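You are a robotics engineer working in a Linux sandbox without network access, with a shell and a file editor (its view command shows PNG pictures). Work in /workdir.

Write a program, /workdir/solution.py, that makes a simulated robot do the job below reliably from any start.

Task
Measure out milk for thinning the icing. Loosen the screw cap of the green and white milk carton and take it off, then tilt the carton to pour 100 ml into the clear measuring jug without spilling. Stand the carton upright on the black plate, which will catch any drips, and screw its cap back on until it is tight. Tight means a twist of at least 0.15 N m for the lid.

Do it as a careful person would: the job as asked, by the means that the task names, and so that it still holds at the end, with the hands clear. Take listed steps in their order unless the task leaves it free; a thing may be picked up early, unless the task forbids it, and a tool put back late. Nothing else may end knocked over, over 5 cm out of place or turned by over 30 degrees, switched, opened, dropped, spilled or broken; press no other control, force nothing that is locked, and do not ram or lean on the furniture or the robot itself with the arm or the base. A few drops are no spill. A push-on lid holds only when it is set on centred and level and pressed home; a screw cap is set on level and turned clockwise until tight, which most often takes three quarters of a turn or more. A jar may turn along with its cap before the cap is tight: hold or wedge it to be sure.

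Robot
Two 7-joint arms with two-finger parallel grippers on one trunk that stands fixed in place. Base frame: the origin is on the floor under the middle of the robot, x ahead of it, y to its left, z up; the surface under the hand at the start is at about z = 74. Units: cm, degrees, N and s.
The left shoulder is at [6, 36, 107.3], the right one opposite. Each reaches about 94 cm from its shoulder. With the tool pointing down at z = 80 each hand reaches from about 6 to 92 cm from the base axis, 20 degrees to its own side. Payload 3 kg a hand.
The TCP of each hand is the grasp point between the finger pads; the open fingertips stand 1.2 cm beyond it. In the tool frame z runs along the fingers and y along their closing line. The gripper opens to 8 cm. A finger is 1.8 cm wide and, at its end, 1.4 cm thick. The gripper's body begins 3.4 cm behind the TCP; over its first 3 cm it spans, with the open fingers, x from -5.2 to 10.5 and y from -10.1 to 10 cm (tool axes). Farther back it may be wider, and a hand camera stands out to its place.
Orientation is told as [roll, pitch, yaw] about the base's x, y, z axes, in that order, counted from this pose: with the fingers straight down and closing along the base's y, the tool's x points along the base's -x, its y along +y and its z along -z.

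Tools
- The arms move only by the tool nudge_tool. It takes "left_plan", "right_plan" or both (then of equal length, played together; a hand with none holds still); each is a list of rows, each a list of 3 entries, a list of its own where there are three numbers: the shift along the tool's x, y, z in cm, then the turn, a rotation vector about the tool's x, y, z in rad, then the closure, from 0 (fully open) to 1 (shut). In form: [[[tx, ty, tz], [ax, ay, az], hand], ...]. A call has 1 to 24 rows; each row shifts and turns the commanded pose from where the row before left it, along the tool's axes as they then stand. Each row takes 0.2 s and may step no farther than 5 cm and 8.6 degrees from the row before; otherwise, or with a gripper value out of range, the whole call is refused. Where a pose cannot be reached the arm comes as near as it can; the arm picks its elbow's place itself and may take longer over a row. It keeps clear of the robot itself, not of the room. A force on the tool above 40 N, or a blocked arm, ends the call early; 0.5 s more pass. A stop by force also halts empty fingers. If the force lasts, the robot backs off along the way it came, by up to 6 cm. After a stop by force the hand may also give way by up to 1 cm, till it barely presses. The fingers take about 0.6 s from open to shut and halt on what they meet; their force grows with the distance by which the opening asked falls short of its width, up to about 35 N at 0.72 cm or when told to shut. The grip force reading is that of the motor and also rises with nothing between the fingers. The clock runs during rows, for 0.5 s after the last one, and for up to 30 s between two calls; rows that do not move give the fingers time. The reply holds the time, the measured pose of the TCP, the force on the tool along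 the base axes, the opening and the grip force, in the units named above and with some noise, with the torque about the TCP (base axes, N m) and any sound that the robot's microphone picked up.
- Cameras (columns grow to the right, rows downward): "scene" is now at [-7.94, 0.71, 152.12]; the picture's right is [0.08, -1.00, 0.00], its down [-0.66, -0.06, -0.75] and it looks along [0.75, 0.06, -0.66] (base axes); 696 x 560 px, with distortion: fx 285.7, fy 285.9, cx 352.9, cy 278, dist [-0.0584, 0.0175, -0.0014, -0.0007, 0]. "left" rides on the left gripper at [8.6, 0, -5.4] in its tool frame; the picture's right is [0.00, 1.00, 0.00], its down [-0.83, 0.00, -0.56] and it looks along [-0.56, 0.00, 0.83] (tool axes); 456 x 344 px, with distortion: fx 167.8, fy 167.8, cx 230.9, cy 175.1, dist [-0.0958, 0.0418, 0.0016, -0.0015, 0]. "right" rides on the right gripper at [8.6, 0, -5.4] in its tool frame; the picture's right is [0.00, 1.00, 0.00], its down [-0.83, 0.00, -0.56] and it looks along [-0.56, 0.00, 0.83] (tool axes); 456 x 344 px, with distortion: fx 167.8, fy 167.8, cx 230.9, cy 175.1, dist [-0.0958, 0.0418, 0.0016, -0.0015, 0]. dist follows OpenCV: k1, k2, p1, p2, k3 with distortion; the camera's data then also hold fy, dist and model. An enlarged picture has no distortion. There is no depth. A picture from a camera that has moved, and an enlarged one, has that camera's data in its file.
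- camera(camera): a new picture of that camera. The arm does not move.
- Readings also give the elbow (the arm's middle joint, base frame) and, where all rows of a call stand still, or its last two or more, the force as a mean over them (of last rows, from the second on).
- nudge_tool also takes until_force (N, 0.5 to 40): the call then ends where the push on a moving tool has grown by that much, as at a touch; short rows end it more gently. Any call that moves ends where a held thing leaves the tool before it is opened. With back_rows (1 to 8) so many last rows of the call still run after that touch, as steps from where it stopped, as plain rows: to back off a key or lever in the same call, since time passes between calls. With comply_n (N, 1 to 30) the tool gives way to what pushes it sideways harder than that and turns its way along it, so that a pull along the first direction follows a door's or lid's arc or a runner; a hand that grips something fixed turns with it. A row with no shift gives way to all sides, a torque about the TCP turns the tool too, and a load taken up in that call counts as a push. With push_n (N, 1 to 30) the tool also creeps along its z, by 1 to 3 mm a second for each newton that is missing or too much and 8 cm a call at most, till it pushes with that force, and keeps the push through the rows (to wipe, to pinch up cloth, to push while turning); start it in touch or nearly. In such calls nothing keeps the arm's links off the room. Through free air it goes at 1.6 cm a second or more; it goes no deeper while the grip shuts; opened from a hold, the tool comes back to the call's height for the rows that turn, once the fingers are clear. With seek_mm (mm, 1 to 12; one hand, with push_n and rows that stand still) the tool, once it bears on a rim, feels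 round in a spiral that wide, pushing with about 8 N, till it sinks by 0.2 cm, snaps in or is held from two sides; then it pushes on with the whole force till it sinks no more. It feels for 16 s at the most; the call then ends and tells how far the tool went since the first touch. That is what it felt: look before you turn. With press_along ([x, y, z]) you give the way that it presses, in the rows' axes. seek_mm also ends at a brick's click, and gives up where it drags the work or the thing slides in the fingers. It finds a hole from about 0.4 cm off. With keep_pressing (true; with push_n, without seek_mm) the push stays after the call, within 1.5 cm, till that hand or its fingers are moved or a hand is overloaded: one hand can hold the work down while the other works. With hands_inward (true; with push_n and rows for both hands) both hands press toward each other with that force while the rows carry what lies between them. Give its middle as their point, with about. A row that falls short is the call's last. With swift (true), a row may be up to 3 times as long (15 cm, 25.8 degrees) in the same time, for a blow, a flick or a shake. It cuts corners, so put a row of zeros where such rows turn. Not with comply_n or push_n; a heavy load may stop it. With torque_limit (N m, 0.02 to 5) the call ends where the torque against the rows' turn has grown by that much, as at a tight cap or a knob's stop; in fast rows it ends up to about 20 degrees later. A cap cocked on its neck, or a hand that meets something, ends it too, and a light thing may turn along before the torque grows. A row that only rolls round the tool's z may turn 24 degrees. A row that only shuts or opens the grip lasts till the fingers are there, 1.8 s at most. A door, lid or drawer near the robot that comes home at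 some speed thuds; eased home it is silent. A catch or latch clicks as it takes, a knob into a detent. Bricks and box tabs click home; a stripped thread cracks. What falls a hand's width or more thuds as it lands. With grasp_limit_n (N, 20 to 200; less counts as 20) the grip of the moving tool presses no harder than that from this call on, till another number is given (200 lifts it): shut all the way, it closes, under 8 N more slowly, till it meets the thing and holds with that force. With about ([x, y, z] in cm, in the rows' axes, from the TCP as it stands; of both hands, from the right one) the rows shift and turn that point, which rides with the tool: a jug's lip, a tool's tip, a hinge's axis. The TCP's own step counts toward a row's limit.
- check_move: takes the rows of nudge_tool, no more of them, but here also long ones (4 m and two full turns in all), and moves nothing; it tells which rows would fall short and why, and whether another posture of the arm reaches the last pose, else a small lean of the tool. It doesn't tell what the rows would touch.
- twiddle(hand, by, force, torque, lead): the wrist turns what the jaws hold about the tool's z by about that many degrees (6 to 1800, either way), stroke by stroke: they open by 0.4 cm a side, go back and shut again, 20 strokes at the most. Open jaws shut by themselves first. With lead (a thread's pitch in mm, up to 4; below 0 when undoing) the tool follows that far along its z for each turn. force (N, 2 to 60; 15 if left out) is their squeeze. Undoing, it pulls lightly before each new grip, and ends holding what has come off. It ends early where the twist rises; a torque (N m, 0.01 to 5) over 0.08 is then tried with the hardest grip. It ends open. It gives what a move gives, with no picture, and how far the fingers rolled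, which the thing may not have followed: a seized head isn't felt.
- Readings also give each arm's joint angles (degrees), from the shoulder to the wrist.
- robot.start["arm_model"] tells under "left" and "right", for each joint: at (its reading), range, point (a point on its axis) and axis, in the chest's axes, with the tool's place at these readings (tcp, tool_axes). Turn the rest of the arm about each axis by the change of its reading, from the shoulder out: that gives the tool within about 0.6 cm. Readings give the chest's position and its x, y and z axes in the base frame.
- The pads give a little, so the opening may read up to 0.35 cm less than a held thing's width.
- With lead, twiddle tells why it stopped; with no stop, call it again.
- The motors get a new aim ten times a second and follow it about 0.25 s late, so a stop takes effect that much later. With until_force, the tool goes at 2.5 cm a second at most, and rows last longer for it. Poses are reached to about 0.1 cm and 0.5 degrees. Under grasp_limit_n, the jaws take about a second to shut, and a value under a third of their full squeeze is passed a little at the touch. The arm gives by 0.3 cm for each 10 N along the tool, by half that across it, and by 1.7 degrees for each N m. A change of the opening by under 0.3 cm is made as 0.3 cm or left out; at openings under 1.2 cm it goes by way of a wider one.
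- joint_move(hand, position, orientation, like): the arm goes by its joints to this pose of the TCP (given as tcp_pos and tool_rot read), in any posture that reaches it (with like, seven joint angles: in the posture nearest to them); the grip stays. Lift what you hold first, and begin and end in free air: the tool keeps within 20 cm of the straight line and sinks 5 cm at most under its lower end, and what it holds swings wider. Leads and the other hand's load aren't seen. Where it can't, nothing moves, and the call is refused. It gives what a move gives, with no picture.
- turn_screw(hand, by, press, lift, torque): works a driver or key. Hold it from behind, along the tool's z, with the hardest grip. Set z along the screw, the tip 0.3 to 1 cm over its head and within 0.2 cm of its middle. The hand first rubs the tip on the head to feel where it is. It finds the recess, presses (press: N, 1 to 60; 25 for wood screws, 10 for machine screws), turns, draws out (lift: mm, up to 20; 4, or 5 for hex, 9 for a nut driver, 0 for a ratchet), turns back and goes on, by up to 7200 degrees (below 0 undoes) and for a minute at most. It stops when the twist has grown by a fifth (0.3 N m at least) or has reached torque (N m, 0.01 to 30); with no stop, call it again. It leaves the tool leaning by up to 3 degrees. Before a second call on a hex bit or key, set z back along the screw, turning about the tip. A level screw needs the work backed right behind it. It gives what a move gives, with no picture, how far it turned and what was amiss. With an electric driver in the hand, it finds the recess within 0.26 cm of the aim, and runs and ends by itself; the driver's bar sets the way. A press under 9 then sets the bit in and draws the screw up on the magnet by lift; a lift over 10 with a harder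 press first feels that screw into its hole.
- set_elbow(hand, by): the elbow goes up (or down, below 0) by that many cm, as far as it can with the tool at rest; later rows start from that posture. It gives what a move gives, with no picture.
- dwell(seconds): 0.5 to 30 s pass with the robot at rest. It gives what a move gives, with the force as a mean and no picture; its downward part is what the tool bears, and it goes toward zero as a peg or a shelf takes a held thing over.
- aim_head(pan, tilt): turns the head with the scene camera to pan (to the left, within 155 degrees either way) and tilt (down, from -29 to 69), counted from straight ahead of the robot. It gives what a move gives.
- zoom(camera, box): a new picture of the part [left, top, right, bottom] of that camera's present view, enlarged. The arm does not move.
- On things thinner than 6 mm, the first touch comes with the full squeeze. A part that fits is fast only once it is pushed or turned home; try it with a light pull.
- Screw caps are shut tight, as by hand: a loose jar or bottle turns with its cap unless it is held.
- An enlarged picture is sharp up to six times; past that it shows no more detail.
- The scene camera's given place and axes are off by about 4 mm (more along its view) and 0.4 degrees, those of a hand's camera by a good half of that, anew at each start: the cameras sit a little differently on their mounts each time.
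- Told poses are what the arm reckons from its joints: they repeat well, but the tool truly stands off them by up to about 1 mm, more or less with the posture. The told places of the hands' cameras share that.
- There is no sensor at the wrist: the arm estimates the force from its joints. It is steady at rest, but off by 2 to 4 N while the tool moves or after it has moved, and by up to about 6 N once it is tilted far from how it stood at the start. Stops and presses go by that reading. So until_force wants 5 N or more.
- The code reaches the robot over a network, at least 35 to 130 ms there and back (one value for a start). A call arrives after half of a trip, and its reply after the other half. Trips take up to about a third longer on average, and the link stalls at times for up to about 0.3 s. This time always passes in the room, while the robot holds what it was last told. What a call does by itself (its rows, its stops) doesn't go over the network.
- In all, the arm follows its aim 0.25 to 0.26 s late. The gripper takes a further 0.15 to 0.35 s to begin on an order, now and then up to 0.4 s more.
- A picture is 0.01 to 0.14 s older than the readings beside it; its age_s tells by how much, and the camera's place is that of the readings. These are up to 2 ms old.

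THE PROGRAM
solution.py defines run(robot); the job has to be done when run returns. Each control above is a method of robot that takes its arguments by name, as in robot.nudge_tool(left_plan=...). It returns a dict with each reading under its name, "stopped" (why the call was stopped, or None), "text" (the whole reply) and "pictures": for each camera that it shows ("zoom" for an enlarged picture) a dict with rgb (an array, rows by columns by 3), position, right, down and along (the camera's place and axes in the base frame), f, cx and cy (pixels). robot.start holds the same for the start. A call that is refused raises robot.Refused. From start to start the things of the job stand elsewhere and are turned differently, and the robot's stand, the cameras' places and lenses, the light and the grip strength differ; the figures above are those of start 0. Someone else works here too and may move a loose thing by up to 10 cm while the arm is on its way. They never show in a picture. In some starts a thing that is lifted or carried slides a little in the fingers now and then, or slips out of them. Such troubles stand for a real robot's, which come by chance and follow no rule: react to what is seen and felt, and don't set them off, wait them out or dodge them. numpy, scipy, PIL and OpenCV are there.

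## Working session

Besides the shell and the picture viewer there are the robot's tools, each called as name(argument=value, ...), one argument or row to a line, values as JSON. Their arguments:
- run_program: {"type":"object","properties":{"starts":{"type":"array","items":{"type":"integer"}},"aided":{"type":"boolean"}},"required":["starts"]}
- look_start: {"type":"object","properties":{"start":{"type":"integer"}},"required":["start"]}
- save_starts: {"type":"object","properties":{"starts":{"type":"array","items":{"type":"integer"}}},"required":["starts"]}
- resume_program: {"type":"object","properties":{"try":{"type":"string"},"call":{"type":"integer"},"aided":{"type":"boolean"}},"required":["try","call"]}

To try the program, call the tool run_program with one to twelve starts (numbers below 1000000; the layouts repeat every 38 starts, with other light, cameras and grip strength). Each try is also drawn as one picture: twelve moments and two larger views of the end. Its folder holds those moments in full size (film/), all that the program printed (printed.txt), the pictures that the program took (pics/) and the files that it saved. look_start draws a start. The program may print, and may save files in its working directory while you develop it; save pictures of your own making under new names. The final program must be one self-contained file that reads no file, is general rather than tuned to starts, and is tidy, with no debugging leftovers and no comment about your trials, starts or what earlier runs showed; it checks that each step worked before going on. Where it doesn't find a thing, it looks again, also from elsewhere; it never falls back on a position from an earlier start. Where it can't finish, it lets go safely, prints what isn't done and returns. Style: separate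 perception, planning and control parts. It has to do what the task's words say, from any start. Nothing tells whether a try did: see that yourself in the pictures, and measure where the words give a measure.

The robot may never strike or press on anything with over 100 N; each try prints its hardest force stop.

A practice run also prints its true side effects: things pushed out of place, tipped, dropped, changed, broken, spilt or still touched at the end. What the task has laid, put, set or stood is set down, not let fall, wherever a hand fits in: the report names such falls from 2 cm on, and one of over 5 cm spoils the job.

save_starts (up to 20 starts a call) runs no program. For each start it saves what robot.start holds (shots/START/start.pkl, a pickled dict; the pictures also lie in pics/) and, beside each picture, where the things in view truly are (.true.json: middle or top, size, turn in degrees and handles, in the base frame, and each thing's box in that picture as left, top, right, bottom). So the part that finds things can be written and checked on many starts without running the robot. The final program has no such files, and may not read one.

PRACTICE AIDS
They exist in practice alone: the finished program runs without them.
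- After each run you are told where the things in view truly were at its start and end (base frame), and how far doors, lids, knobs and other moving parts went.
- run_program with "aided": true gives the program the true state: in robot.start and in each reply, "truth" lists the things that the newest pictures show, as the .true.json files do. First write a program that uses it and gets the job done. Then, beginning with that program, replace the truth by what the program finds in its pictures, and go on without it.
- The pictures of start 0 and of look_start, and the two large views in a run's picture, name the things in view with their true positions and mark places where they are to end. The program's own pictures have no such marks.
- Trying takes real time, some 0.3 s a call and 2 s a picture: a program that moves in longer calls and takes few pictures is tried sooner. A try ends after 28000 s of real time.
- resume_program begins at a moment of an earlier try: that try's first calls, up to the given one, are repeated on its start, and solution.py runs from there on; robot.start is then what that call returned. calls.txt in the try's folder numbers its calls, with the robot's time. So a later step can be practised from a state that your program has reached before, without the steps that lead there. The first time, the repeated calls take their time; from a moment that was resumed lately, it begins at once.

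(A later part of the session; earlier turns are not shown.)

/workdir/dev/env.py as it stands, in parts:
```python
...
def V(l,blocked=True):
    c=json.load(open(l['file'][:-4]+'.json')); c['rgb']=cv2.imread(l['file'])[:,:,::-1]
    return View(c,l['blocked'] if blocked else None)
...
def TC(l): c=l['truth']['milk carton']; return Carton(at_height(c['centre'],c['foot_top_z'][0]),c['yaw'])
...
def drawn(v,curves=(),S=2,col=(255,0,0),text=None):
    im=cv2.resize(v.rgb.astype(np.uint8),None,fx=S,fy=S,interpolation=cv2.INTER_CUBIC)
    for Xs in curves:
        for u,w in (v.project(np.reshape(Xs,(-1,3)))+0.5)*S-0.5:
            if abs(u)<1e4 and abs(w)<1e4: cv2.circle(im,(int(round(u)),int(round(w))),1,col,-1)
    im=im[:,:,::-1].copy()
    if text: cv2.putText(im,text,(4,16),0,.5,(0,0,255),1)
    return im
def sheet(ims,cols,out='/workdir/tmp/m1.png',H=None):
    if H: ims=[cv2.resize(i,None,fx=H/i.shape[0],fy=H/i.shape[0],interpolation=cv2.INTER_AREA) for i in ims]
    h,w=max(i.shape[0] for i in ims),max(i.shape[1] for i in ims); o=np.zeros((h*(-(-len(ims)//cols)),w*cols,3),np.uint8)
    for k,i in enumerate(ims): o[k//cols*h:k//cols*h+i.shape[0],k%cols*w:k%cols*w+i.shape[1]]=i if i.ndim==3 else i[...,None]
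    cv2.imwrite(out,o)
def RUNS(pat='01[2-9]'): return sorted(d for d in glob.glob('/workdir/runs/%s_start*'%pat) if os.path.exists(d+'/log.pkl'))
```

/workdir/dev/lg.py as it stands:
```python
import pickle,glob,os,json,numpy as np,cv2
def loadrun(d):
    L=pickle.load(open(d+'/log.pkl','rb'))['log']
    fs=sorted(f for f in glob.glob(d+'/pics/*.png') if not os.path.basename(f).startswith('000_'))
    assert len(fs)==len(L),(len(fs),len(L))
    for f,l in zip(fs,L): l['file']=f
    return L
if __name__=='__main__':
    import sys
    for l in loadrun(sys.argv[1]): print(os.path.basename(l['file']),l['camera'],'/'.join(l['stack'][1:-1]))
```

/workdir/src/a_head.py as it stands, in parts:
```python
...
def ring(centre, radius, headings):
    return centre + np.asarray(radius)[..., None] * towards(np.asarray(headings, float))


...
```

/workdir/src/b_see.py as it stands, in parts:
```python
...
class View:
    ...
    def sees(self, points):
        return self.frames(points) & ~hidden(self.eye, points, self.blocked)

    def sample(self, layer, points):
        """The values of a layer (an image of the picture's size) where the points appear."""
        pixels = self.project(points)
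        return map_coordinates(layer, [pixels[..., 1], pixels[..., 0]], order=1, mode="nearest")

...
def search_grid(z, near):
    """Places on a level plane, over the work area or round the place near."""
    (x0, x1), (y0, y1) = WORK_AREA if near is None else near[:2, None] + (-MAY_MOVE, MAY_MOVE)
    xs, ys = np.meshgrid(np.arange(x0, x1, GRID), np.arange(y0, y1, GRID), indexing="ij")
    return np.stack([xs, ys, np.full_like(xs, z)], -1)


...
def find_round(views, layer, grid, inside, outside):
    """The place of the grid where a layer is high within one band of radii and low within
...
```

```bash
cd /workdir; cat > dev/t2.py <<'E'
from env import *
ims=[]
for d in RUNS():
    L=loadrun(d); S=[l for l in L if 'survey' in l['stack']]
    vs=[V(l) for l in S[1:4]]; C=TC(S[3])
    top,con=find_round(vs,'green',search_grid(96.1,None),(1.9,3.2),(5.2,6.5))
    print(d[-7:],(top-C.foot)[:2],'%.2f'%con,[bool(v.sees((C.foot+22*Z)[None])[0]) for v in vs],['%.2f'%v.sample(v.green,ring(C.foot+22*Z,2.6,CIRCLE)).mean() for v in vs])
    if d.endswith(('t29','t1')): ims+= [drawn(V(l),S=1) for l in (S[4:7] if d.endswith('29') else S[1:4])]
sheet(ims,3,H=344)
E
python3 dev/t2.py
```

```text
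_start5 [-0.7  0.5] 0.91 [True, True, True] ['0.98', '0.89', '0.94']
_start0 [-0.5  0.1] 0.91 [True, True, True] ['0.98', '0.93', '1.00']
_start1 [-0.7 -0.1] 0.77 [True, True, True] ['0.98', '0.76', '0.92']
start10 [-0.7 -0.1] 0.73 [True, True, True] ['0.75', '0.55', '1.00']
start15 [-0.8 -0.2] 0.84 [True, True, True] ['1.00', '0.75', '0.95']
start18 [ 0.  -0.3] 0.88 [True, True, True] ['0.89', '0.92', '1.00']
_start2 [-0.1 -0.2] 0.93 [True, True, True] ['0.99', '0.96', '1.00']
start20 [-0.6 -0.1] 0.89 [True, True, True] ['0.94', '0.98', '1.00']
start29 [-0.3 -0.1] 0.92 [True, True, True] ['0.93', '0.98', '1.00']
_start3 [-1.1  0.1] 0.76 [True, True, True] ['0.88', '0.65', '0.90']
start33 [-0.1 -0.1] 0.89 [True, True, True] ['1.00', '0.81', '1.00']
_start7 [ 0.1 -0.1] 0.89 [True, True, True] ['0.97', '0.94', '0.99']
_start9 [ 0.  -0.7] 0.82 [True, True, True] ['0.91', '0.86', '0.76']
```

View /workdir/tmp/m1.png

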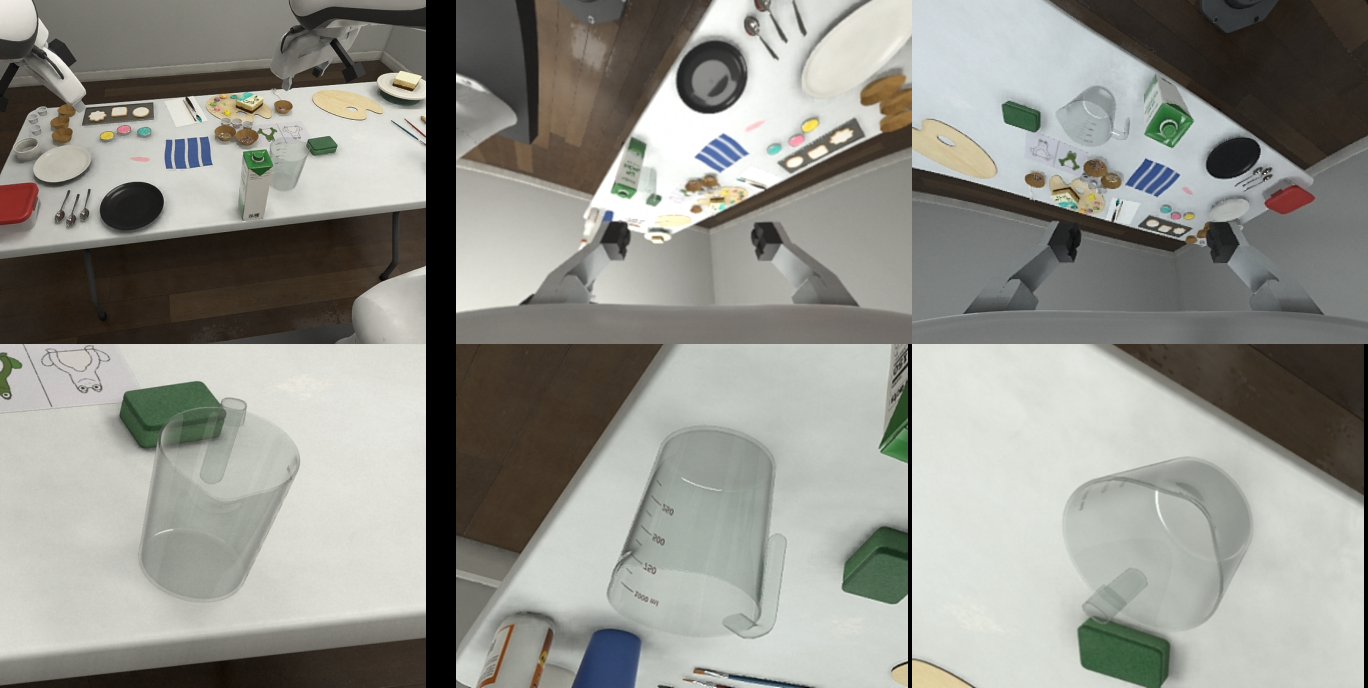

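```bash
cd /workdir; wc -l src/*; cat src/a_head.py; cat src/b_see.py
```

```text
  188 src/a_head.py
  339 src/b_see.py
  450 src/c_plan.py
  528 src/d_act.py
 1505 total
"""Measure 100 ml of milk from a screw-cap carton into a clear jug, then stand the
carton on the black plate and screw its cap back on.

The right hand holds and tilts the carton. The left hand works the cap and keeps it
during the pour, while its camera reads the level in the jug.
Units are cm, degrees, N and ml; a pose is a 4 x 4 matrix in the base frame.
"""
import copy
import itertools
from dataclasses import dataclass
from functools import cached_property

import cv2
import numpy as np
from scipy.ndimage import gaussian_filter1d, map_coordinates
from scipy.optimize import least_squares, minimize
from scipy.spatial.transform import Rotation

# ------------------------------------------------------------------ the things
TARGET_ML = 100.0
TABLE = 74.0
WORK_AREA = ((40.0, 92.0), (-62.0, 36.0))      # x and y range that is searched

CARTON_HALF, CARTON_TOP = 3.45, 22.1           # heights count from the carton's foot
FLANGE_HEIGHT, FLANGE_RADIUS = 22.2, 1.6       # the white ring round the neck
LIP_HEIGHT, LIP_RADIUS = 23.3, 1.1
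CAP_TOP, CAP_RADIUS, CAP_HEIGHT = 23.6, 1.35, 1.1
CARTON_BALLS = np.array([(0, 0, z, 4.9) for z in (3, 7, 11, 15, 19.5)])

JUG_HEIGHT, JUG_FOOT_RADIUS, JUG_FLARE = 14.5, 5.07, 0.063
JUG_FLOOR, JUG_FLOOR_RADIUS = 0.27, 4.79
HANDLE_REACH, HANDLE_HALF_WIDTH, SPOUT_REACH = 10.4, 1.1, 6.9
HANDLE_LINE = np.array([(6.6, 13.7), (7.6, 13.7), (8.6, 13.6), (9.5, 13.0), (9.9, 12.0)]      # reach and height
                       + [(9.5 + 0.035 * height, height) for height in range(11, 3, -1)])

PLATE_RADIUS, PLATE_RIM, PLATE_FLOOR = 9.9, 2.0, 0.6


class Trouble(Exception):
    """A step has not worked and can't be mended."""


# -------------------------------------------------------------------- geometry
X, Y, Z = np.eye(3)
FINGERS_DOWN = np.diag([-1.0, 1.0, -1.0])


def unit(v):
    return v / np.linalg.norm(v, axis=-1, keepdims=True)


def wrap(angle, period=360.0):
    return (angle + period / 2) % period - period / 2


def heading_of(v):
    return float(np.degrees(np.arctan2(v[1], v[0])))


def towards(heading):
    """Level unit vectors at the given headings."""
    a = np.radians(heading)
    return np.stack([np.cos(a), np.sin(a), np.zeros_like(a)], -1)


def at_height(xy, z):
    return np.array([xy[0], xy[1], z], float)


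def turn(axis, angle):
    """Rotation matrix about a unit axis."""
    x, y, z = axis
    c, s = np.cos(np.radians(angle)), np.sin(np.radians(angle))
    k = 1 - c
    return np.array([[c + x * x * k, x * y * k - z * s, x * z * k + y * s],
                     [y * x * k + z * s, c + y * y * k, y * z * k - x * s],
                     [z * x * k - y * s, z * y * k + x * s, c + z * z * k]])


def rotation_vector(rotation):
    return Rotation.from_matrix(rotation).as_rotvec()


def roll_pitch_yaw(rotation):
    """Angles about the fixed x, y and z axes; with a pitch of 90 degrees any yaw will do."""
    yaw = heading_of(rotation[:, 0])
    rest = turn(Z, -yaw) @ rotation
    return [heading_of((rest[1, 1], -rest[1, 2])), heading_of((rest[0, 0], -rest[2, 0])), yaw]


def pose(place, rotation=np.eye(3)):
    matrix = np.eye(4)
    matrix[:3, :3], matrix[:3, 3] = rotation, place
    return matrix


def place_of(matrix):
    return matrix[:3, 3]


def shifted(matrix, shift):
    return pose(place_of(matrix) + shift, matrix[:3, :3])


def carry(matrix, points):
    """Points given in a pose's own axes, in the frame of that pose."""
    return np.asarray(points) @ matrix[:3, :3].T + place_of(matrix)


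def blend(start, end, part):
    """The pose that part of the way from start to end."""
    spin = Rotation.from_rotvec(part * rotation_vector(start[:3, :3].T @ end[:3, :3])).as_matrix()
    return pose(place_of(start) + part * (place_of(end) - place_of(start)), start[:3, :3] @ spin)


def separation(start, end):
    """The distance and the angle between two poses."""
    spin = rotation_vector(start[:3, :3].T @ end[:3, :3])
    return float(np.linalg.norm(place_of(end) - place_of(start))), float(np.degrees(np.linalg.norm(spin)))


def between(start, end, step, swing):
    """Poses from start (left out) to end, at most step cm and swing degrees apart."""
    distance, angle = separation(start, end)
    count = max(1, int(np.ceil(max(distance / step, angle / swing))))
    return [blend(start, end, (i + 1) / count) for i in range(count)]


def ring(centre, radius, headings):
    return centre + np.asarray(radius)[..., None] * towards(np.asarray(headings, float))


def box_surface(low, high, spacing):
    """Points that cover the faces of a box."""
    axes = [np.linspace(a, b, int(np.ceil((b - a) / spacing)) + 1) for a, b in zip(low, high)]
    points = np.stack(np.meshgrid(*axes), -1).reshape(-1, 3)
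    return points[(np.isclose(points, low) | np.isclose(points, high)).any(1)]


def box_distance(points, low, high):
    out = np.maximum(np.asarray(low) - points, points - np.asarray(high))
    return np.linalg.norm(np.maximum(out, 0), axis=-1) + np.minimum(out.max(-1), 0)


def jug_radius(height):
    return JUG_FOOT_RADIUS + JUG_FLARE * height


@dataclass
class Carton:
    """The carton standing upright; yaw is the heading of one of its faces."""
    foot: np.ndarray
    yaw: float

    def distance(self, points):
        local = (points - self.foot) @ turn(Z, self.yaw)
        return box_distance(local, (-CARTON_HALF, -CARTON_HALF, 0), (CARTON_HALF, CARTON_HALF, CAP_TOP))

    def balls(self):
        return CARTON_BALLS + np.r_[self.foot, 0]


@dataclass
class Jug:
    """foot is the middle of the jug's round base, handle the heading of its handle."""
    foot: np.ndarray
    handle: float

    def distance(self, points):
        local = (points - self.foot) @ turn(Z, self.handle)
        side = np.hypot(local[:, 0], local[:, 1]) - jug_radius(np.clip(local[:, 2], 0, JUG_HEIGHT))
        over = local[:, 2] - JUG_HEIGHT
        body = np.hypot(np.maximum(side, 0), np.maximum(over, 0)) + np.minimum(np.maximum(side, over), 0)
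        handle = box_distance(local, (0, -HANDLE_HALF_WIDTH, 3), (HANDLE_REACH, HANDLE_HALF_WIDTH, JUG_HEIGHT - 0.3))
        spout = box_distance(local, (-SPOUT_REACH, -0.8, JUG_HEIGHT - 1.5), (0, 0.8, JUG_HEIGHT))
        return np.minimum(body, np.minimum(handle, spout))


@dataclass
class Plate:
    foot: np.ndarray

    def distance(self, points):
        local = points - self.foot
        side, over = np.hypot(local[:, 0], local[:, 1]) - PLATE_RADIUS, local[:, 2] - PLATE_RIM
        return np.hypot(np.maximum(side, 0), np.maximum(over, 0)) + np.minimum(np.maximum(side, over), 0)




# ================================================================== PERCEPTION
CAMERA_PLACE = np.array([8.6, 0.0, -5.4])      # a hand's camera in the tool's axes
CAMERA_LEAN = 34.2                             # of its line of sight toward the fingers
GRID = 0.5                                     # spacing of the places that a search tries
MAY_MOVE = 14.0                                # a thing is sought this far from its last place
CIRCLE = np.arange(0.0, 360.0, 10.0)


def hidden(eye, points, balls):
    """Which points lie behind one of the balls (x, y, z, radius) as seen from eye."""
    rays = np.reshape(points, (-1, 3)) - eye
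    lengths = np.linalg.norm(rays, axis=1)
    centres = balls[:, :3] - eye
    along = (rays / lengths[:, None]) @ centres.T
    beside = (centres ** 2).sum(1) - along ** 2
    covered = (beside < balls[:, 3] ** 2) & (along > 0) & (along < lengths[:, None])
    return covered.any(1).reshape(np.shape(points)[:-1])


class View:
    """A picture and the camera that took it; blocked lists balls that may hide things in it."""

    def __init__(self, picture, blocked=None):
        self.rgb = np.asarray(picture["rgb"], np.float32)
        self.eye = np.array(picture["position"], float)
        self.axes = np.array([picture[name] for name in ("right", "down", "along")], float).T
        self.focal = np.array([picture["f"], picture.get("fy", picture["f"])], float)
        self.middle = np.array([picture["cx"], picture["cy"]], float)
        self.lens = picture.get("dist")
        self.size = np.array(self.rgb.shape[1::-1])
        self.blocked = np.zeros((0, 4)) if blocked is None else blocked

    def project(self, points):
        local = (np.asarray(points) - self.eye) @ self.axes
        flat = np.clip(local[..., :2] / np.maximum(local[..., 2:], 0.1), -2.5, 2.5)
        if self.lens is not None:
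            k1, k2, p1, p2, k3 = self.lens
            x, y = flat[..., 0], flat[..., 1]
            r2 = x * x + y * y
            gain = 1 + r2 * (k1 + r2 * (k2 + r2 * k3))
            flat = np.stack([x * gain + 2 * p1 * x * y + p2 * (r2 + 2 * x * x),
                             y * gain + 2 * p2 * x * y + p1 * (r2 + 2 * y * y)], -1)
        return self.middle + self.focal * flat

    def frames(self, points):
        pixels = self.project(points)
        return ((pixels > 1) & (pixels < self.size - 2)).all(-1) & ((points - self.eye) @ self.axes[:, 2] > 0)

    def sees(self, points):
        return self.frames(points) & ~hidden(self.eye, points, self.blocked)

    def sample(self, layer, points):
        """The values of a layer (an image of the picture's size) where the points appear."""
        pixels = self.project(points)
        return map_coordinates(layer, [pixels[..., 1], pixels[..., 0]], order=1, mode="nearest")

    def blurred(self, layer, place, cm):
        """The layer blurred by so many cm of a thing at that place."""
        return cv2.GaussianBlur(layer, (0, 0), max(0.5, cm * self.focal[0] / np.linalg.norm(place - self.eye)))

    @cached_property
    def logs(self):
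        return np.log(cv2.GaussianBlur(self.rgb, (0, 0), 0.6) + 6)

    @cached_property
    def grey(self):
        return self.logs.mean(2)

    @cached_property
    def warmth(self):
        """Red over green: the jug's wall lowers it a little, milk raises it."""
        return self.logs[..., 0] - self.logs[..., 1]

    @cached_property
    def green(self):
        """From 0 for what isn't green to 1 for the green of the carton and its cap."""
        return np.clip((self.logs[..., 1] - self.logs[..., ::2].max(2) - 0.08) / 0.3, 0, 1)

    @cached_property
    def table_grey(self):
        points = search_grid(TABLE, None)[::4, ::4]
        seen = self.frames(points)
        return np.percentile(self.sample(self.grey, points[seen]) if seen.sum() > 30 else self.grey, 75)

    @cached_property
    def black(self):
        return np.clip((self.table_grey - self.logs.max(2) - 0.35) / 0.6, 0, 1)

    @cached_property
    def clear(self):
        """Falls where the table is seen through the jug's wall."""
        return self.grey + 2.5 * self.warmth


def search_grid(z, near):
    """Places on a level plane, over the work area or round the place near."""
    (x0, x1), (y0, y1) = WORK_AREA if near is None else near[:2, None] + (-MAY_MOVE, MAY_MOVE)
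    xs, ys = np.meshgrid(np.arange(x0, x1, GRID), np.arange(y0, y1, GRID), indexing="ij")
    return np.stack([xs, ys, np.full_like(xs, z)], -1)


def best_of(cost, starts, size):
    """Local minima from several starts; the lowest."""
    fits = [minimize(cost, start, method="Nelder-Mead",
                     options=dict(initial_simplex=start + np.vstack([np.zeros(len(start)), np.diag(size)]),
                                  xatol=3e-3, fatol=1e-4)) for start in np.asarray(starts, float)]
    return min(fits, key=lambda fit: fit.fun)


def find_round(views, layer, grid, inside, outside):
    """The place of the grid where a layer is high within one band of radii and low within
    another, and the contrast there; weaker where little of the bands is in view."""
    reach = int(outside[1] / GRID) + 1
    offsets = np.mgrid[-reach:reach + 1, -reach:reach + 1] * GRID
    margined = np.pad(grid, ((reach, reach), (reach, reach), (0, 0)), "reflect", reflect_type="odd")
    sums = np.zeros((2, 2, *margined.shape[:2]))
    for view in views:
        seen = view.sees(margined).astype(float)
        values = view.sample(view.blurred(getattr(view, layer), grid.mean((0, 1)), 0.15), margined)
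        for band, (low, high) in enumerate((inside, outside)):
            kernel = (low <= np.hypot(*offsets)) & (np.hypot(*offsets) <= high)
            sums[band] += [cv2.filter2D(part, -1, kernel / kernel.sum()) for part in (values * seen, seen)]
    means = sums[:, 0] / np.maximum(sums[:, 1], 1e-3)
    contrast = ((means[0] - means[1]) * np.clip(sums[:, 1].min(0) / 0.4, 0, 1))[reach:-reach, reach:-reach]
    best = np.unravel_index(contrast.argmax(), contrast.shape)
    return grid[best], contrast[best]


def fit_edges(views, layer, edges, starts, size, blurs, limit=np.inf):
    """Fits an outline. edges(values, eye) gives points just inside and just outside of it,
    between which the layer should fall. Returns the values, the mean fall and the part in view."""
    for blur in blurs:
        parts = []
        for view in views:
            inner, outer = edges(starts[0], view.eye, blur)
            seen = view.sees(inner) & view.sees(outer)
            if seen.mean() > 0.1:
                parts.append((view, view.blurred(layer(view), inner.mean(0), blur / 2), seen))
        if not parts:
            return starts[0], 0.0, 0.0

        def cost(values):
            falls = [np.subtract(*view.sample(image, np.array(edges(values, view.eye, blur))))[seen]
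                     for view, image, seen in parts]
            return -np.clip(np.concatenate(falls), -limit, limit).mean()

        fit = best_of(cost, sorted(starts, key=cost)[:2], blur * np.array(size))
        starts = [fit.x]
    return fit.x, -fit.fun, max(seen.mean() for _, _, seen in parts)


# ------------------------------------------------------------------ the carton
def find_carton(views, near=None):
    """By its green square top."""
    base = TABLE if near is None else near[2]
    top, contrast = find_round(views, "green", search_grid(base + CARTON_TOP, near), (1.9, 3.2), (5.2, 6.5))
    return fit_carton(views, Carton(at_height(top, base), 0.0)) if contrast > 0.3 else None


def fit_carton(views, guess):
    def edges(values, eye, gap):
        out = towards(values[2] + np.repeat(np.arange(0, 360, 90), 10))
        points = at_height(values, guess.foot[2] + CARTON_TOP - 0.1) + (CARTON_HALF - 0.1) * out
        points = points + np.tile(np.linspace(-2.9, 2.9, 10), 4)[:, None] * np.cross(Z, out)
        points[:, 2] -= np.where(((eye - points) * out).sum(1) > 0, 0.4, 0.0)
        return points - gap * out, points + gap * out

    starts = [np.r_[guess.foot[:2], yaw] for yaw in np.arange(0, 90, 7.5)]
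    values, fall, seen = fit_edges(views, lambda view: view.green, edges, starts, (1, 1, 10), (0.6, 0.25))
    return Carton(at_height(values, guess.foot[2]), float(values[2])) if fall > 0.35 and seen > 0.6 else None


def fit_flange(view, foot):
    """The middle of the white ring round the neck, by the half of it that faces the camera."""
    def edges(values, eye, gap):
        middle = at_height(values, foot[2] + FLANGE_HEIGHT)
        headings = heading_of(eye - foot) + np.linspace(-105, 105, 36)
        return ring(middle, FLANGE_RADIUS - gap, headings), ring(middle, FLANGE_RADIUS + gap, headings)

    starts = sorted((foot[:2] + shift for shift in itertools.product(np.arange(-2.1, 2.2, 0.15), repeat=2)),
                    key=lambda start: np.linalg.norm(start - foot[:2]))
    values, fall, seen = fit_edges([view], lambda view: -view.green, edges, starts, (1, 1), (0.13, 0.07))
    return at_height(values, foot[2] + FLANGE_HEIGHT) if fall > 0.5 and seen > 0.8 else None


def fit_face(view, foot, heading):
    """The carton's foot by the upright edges of the face that the camera looks at; None if
    they aren't about where they should be."""
    ahead, across = towards(heading), towards(heading + 90)
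    aside, heights = np.arange(-5.5, 5.5, 0.04), np.linspace(1.5, 17.5, 48)
    best = (0.0, None)
    for depth in np.arange(-1.2, 1.21, 0.1):
        face = foot + (depth - CARTON_HALF) * ahead + aside[:, None] * across + heights[:, None, None] * Z
        steps = [gaussian_filter1d(view.sample(view.logs[..., colour], face), 1.5, order=1) for colour in range(3)]
        edge = np.minimum(np.abs(gaussian_filter1d(steps, 1.0, axis=1)).max(0), 0.015).mean(0) / 0.015
        width = round(2 * FACE_HALF / 0.04)
        both = np.minimum(edge[width:], edge[:-width]) + 0.25 * (edge[width:] + edge[:-width])
        i = both.argmax()
        best = max(best, (both[i] / 1.5, foot + depth * ahead + (aside[i] + FACE_HALF) * across), key=lambda fit: fit[0])
    return best


FACE_HALF = 3.35


# ------------------------------------------------------------------- the plate
def find_plate(views, near=None):
    rim, contrast = find_round(views, "black", search_grid(TABLE + PLATE_RIM, near), (7.5, 9.4), (10.6, 12.0))
    return fit_plate(views, Plate(at_height(rim, TABLE))) if contrast > 0.4 else None


def fit_plate(views, guess):
    def edges(values, eye, gap):
        rim = at_height(values, TABLE + PLATE_RIM)
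        return ring(rim, PLATE_RADIUS - gap, CIRCLE), ring(rim, PLATE_RADIUS + gap, CIRCLE)

    values, fall, seen = fit_edges(views, lambda view: view.black, edges, [guess.foot[:2]], (1, 1), (0.7, 0.3))
    return Plate(at_height(values, TABLE)) if fall > 0.3 and seen > 0.3 else None


# --------------------------------------------------------------------- the jug
def jug_outline(feet, eye, gap):
    """Points just inside and just outside of the outline of a jug at each of the feet: the near
    half of its base, the far half of its rim and its two sides."""
    sight = eye - feet
    facing = np.degrees(np.arctan2(sight[..., 1], sight[..., 0]))[..., None]
    grazing = (JUG_FOOT_RADIUS + JUG_FLARE * sight[..., 2]) / np.maximum(np.hypot(sight[..., 0], sight[..., 1]), 1.0)
    side = np.degrees(np.arccos(np.minimum(grazing, 0.8)))[..., None]
    wall, base, rim = np.linspace(1.5, 13, 7), np.linspace(-0.9, 0.9, 10), np.linspace(-0.95, 0.95, 16)
    headings = facing + np.concatenate([side + 0 * wall, -side + 0 * wall, side * base, 180 + (180 - side) * rim], -1)
    heights = np.r_[wall, wall, 0 * base + 0.1, 0 * rim + JUG_HEIGHT]
    centres = feet[..., None, :] + heights[:, None] * Z
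    return ring(centres, jug_radius(heights) - gap, headings), ring(centres, jug_radius(heights) + gap, headings)


def find_jug(views, near=None):
    """By the faint shade and tint that its wall lays over the table."""
    feet = search_grid(TABLE, near)[::2, ::2]
    total, weight = np.zeros((2, *feet.shape[:2]))
    for view in views:
        inner, outer = jug_outline(feet, view.eye, 0.7)
        clear = view.blurred(view.clear, feet.mean((0, 1)), 0.3)
        seen = view.sees((inner + outer) / 2)
        total += (wall_like(view.sample(clear, outer) - view.sample(clear, inner)) * seen).mean(-1)
        weight += seen.mean(-1)
    contrast = total / np.maximum(weight, 0.6 * len(views))
    best = np.unravel_index(contrast.argmax(), contrast.shape)
    return Jug(feet[best], 0.0), contrast[best], contrast[np.linalg.norm(feet - feet[best], axis=-1) > 6].max()


def wall_like(fall):
    """From 0 to 1 for a fall of the size that the jug's wall makes; less for others."""
    return np.interp(fall, (-0.1, 0.0, 0.12, 0.5, 0.9), (-0.7, 0.0, 1.0, 1.0, 0.2))


def fit_jug(views, guess):
    def edges(values, eye, gap):
        return jug_outline(at_height(values, TABLE), eye, gap)

    values, fall, seen = fit_edges(views, lambda view: -view.clear, edges, [guess.foot[:2]], (1, 1), (0.5, 0.22), 0.2)
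    foot = at_height(values, TABLE)
    return Jug(foot, find_handle(views, foot)), fall, seen


def find_handle(views, foot):
    """The heading at which the handle, the spout opposite and the red scale between them show best."""
    headings = np.arange(0.0, 360.0, 2.0)
    score = np.zeros(len(headings))
    out, across = towards(headings)[:, None], towards(headings + 90)[:, None]
    line = foot + HANDLE_LINE[:, :1] * out + HANDLE_LINE[:, 1:] * Z
    along = np.gradient(line, axis=1)
    thick = unit(np.cross(along, across))
    tip = foot + JUG_HEIGHT * Z - (SPOUT_REACH - 0.45) * out
    heights = np.linspace(3, 12.5, 60)
    scale = ring(foot + heights[:, None] * Z, jug_radius(heights), headings[:, None] - 90 + 8)
    for view in views:
        clear = view.blurred(view.clear, foot, 0.1)
        aside = unit(np.cross(along, line - view.eye))
        half = np.hypot(HANDLE_HALF_WIDTH * (aside * across).sum(-1), 0.45 * (aside * thick).sum(-1))[..., None]
        falls = [view.sample(clear, line + sign * (half + 0.35) * aside) - view.sample(clear, line + sign * (half - 0.25) * aside)
                 for sign in (1, -1)]
        score += (np.minimum(*wall_like(falls)).clip(-0.2) * view.sees(line)).mean(1)
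        beside = [view.sample(clear, tip + side * 2.6 * across[:, :1]) for side in (1, -1)]
        score += 0.3 * (wall_like(np.minimum(*beside) - view.sample(clear, tip)).clip(0) * view.sees(tip))[:, 0]
        warmth = view.blurred(view.warmth, foot, 0.04)
        marks = np.clip((view.sample(warmth, scale) - view.sample(view.blurred(warmth, foot, 0.5), scale)) / 0.06, 0, 1)
        score += 2 * gaussian_filter1d((marks * view.sees(scale)).mean(1), 4, mode="wrap")
    SCORE[0] = score
    return float(wrap(headings[gaussian_filter1d(score, 1, mode="wrap").argmax()]))


SCORE = [0]


class LevelGauge:
    """Reads the milk in the jug from a low side view, against a picture of the empty jug."""
    DEPTHS = np.arange(-0.8, 3.0, 0.02)

    def __init__(self, view, jug):
        self.facing = heading_of(view.eye - jug.foot)
        self.foot, self.contrast = self.fit_base(view, jug.foot)
        depths = self.DEPTHS[:, None]
        self.far_wall = ring(self.foot + (JUG_FLOOR + depths[..., None]) * Z, JUG_FLOOR_RADIUS + JUG_FLARE * depths,
                             self.facing + np.linspace(130, 230, 120))
        self.empty = [view.sample(layer, self.far_wall) for layer in (view.warmth, view.grey)]

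    def fit_base(self, view, guess):
        """The jug's foot as this camera has it, by the dark line round its floor and by its sides."""
        near, sides = self.facing + np.linspace(-75, 75, 50), self.facing + np.array([-83, 83])
        heights = np.linspace(0.6, 3.4, 12)[:, None]
        across = towards(self.facing + 90)

        def shade(foot, height, radius, headings):
            return view.sample(view.grey, ring(foot + np.asarray(height)[..., None] * Z, radius, headings))

        def cost(shift):
            foot = guess + shift[0] * across + shift[1] * Z
            floor = shade(foot, 0.2, JUG_FLOOR_RADIUS + 0.06, near) - shade(foot, 0.34, JUG_FLOOR_RADIUS - 0.04, near)
            walls = shade(foot, heights, jug_radius(heights) + 0.08, sides)
            walls = walls - shade(foot, heights, jug_radius(heights) - 0.37, sides)
            return -floor.mean() - 0.7 * walls.mean()

        shifts = itertools.product(np.arange(-1.3, 1.31, 0.1), np.arange(-0.9, 0.91, 0.06))
        fit = best_of(cost, sorted(shifts, key=cost)[:3], (0.1, 0.05))
        return guess + fit.x[0] * across + fit.x[1] * Z, -fit.fun

    def read(self, view):
        """The milk's volume in ml, from the depth up to which it hides the far wall."""
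        warmer, brighter = (view.sample(layer, self.far_wall) - empty
                            for layer, empty in zip((view.warmth, view.grey), self.empty))
        milk = np.where(brighter - np.median(brighter) > 0.4, 0.025, np.clip(warmer, -0.07, 0.07)).mean(1)
        broad, fine = (-gaussian_filter1d(milk, width, order=1) * 2.5 * width for width in (11, 4))
        level = self.DEPTHS[broad.argmax()]
        if broad.max() < 0.008:
            return 0.0
        depth = max(0.0, self.DEPTHS[np.where(np.abs(self.DEPTHS - level) < 0.15, fine, -1).argmax()] - 0.02)
        return float(np.pi * depth * (JUG_FLOOR_RADIUS + JUG_FLARE * depth / 2) ** 2)
```

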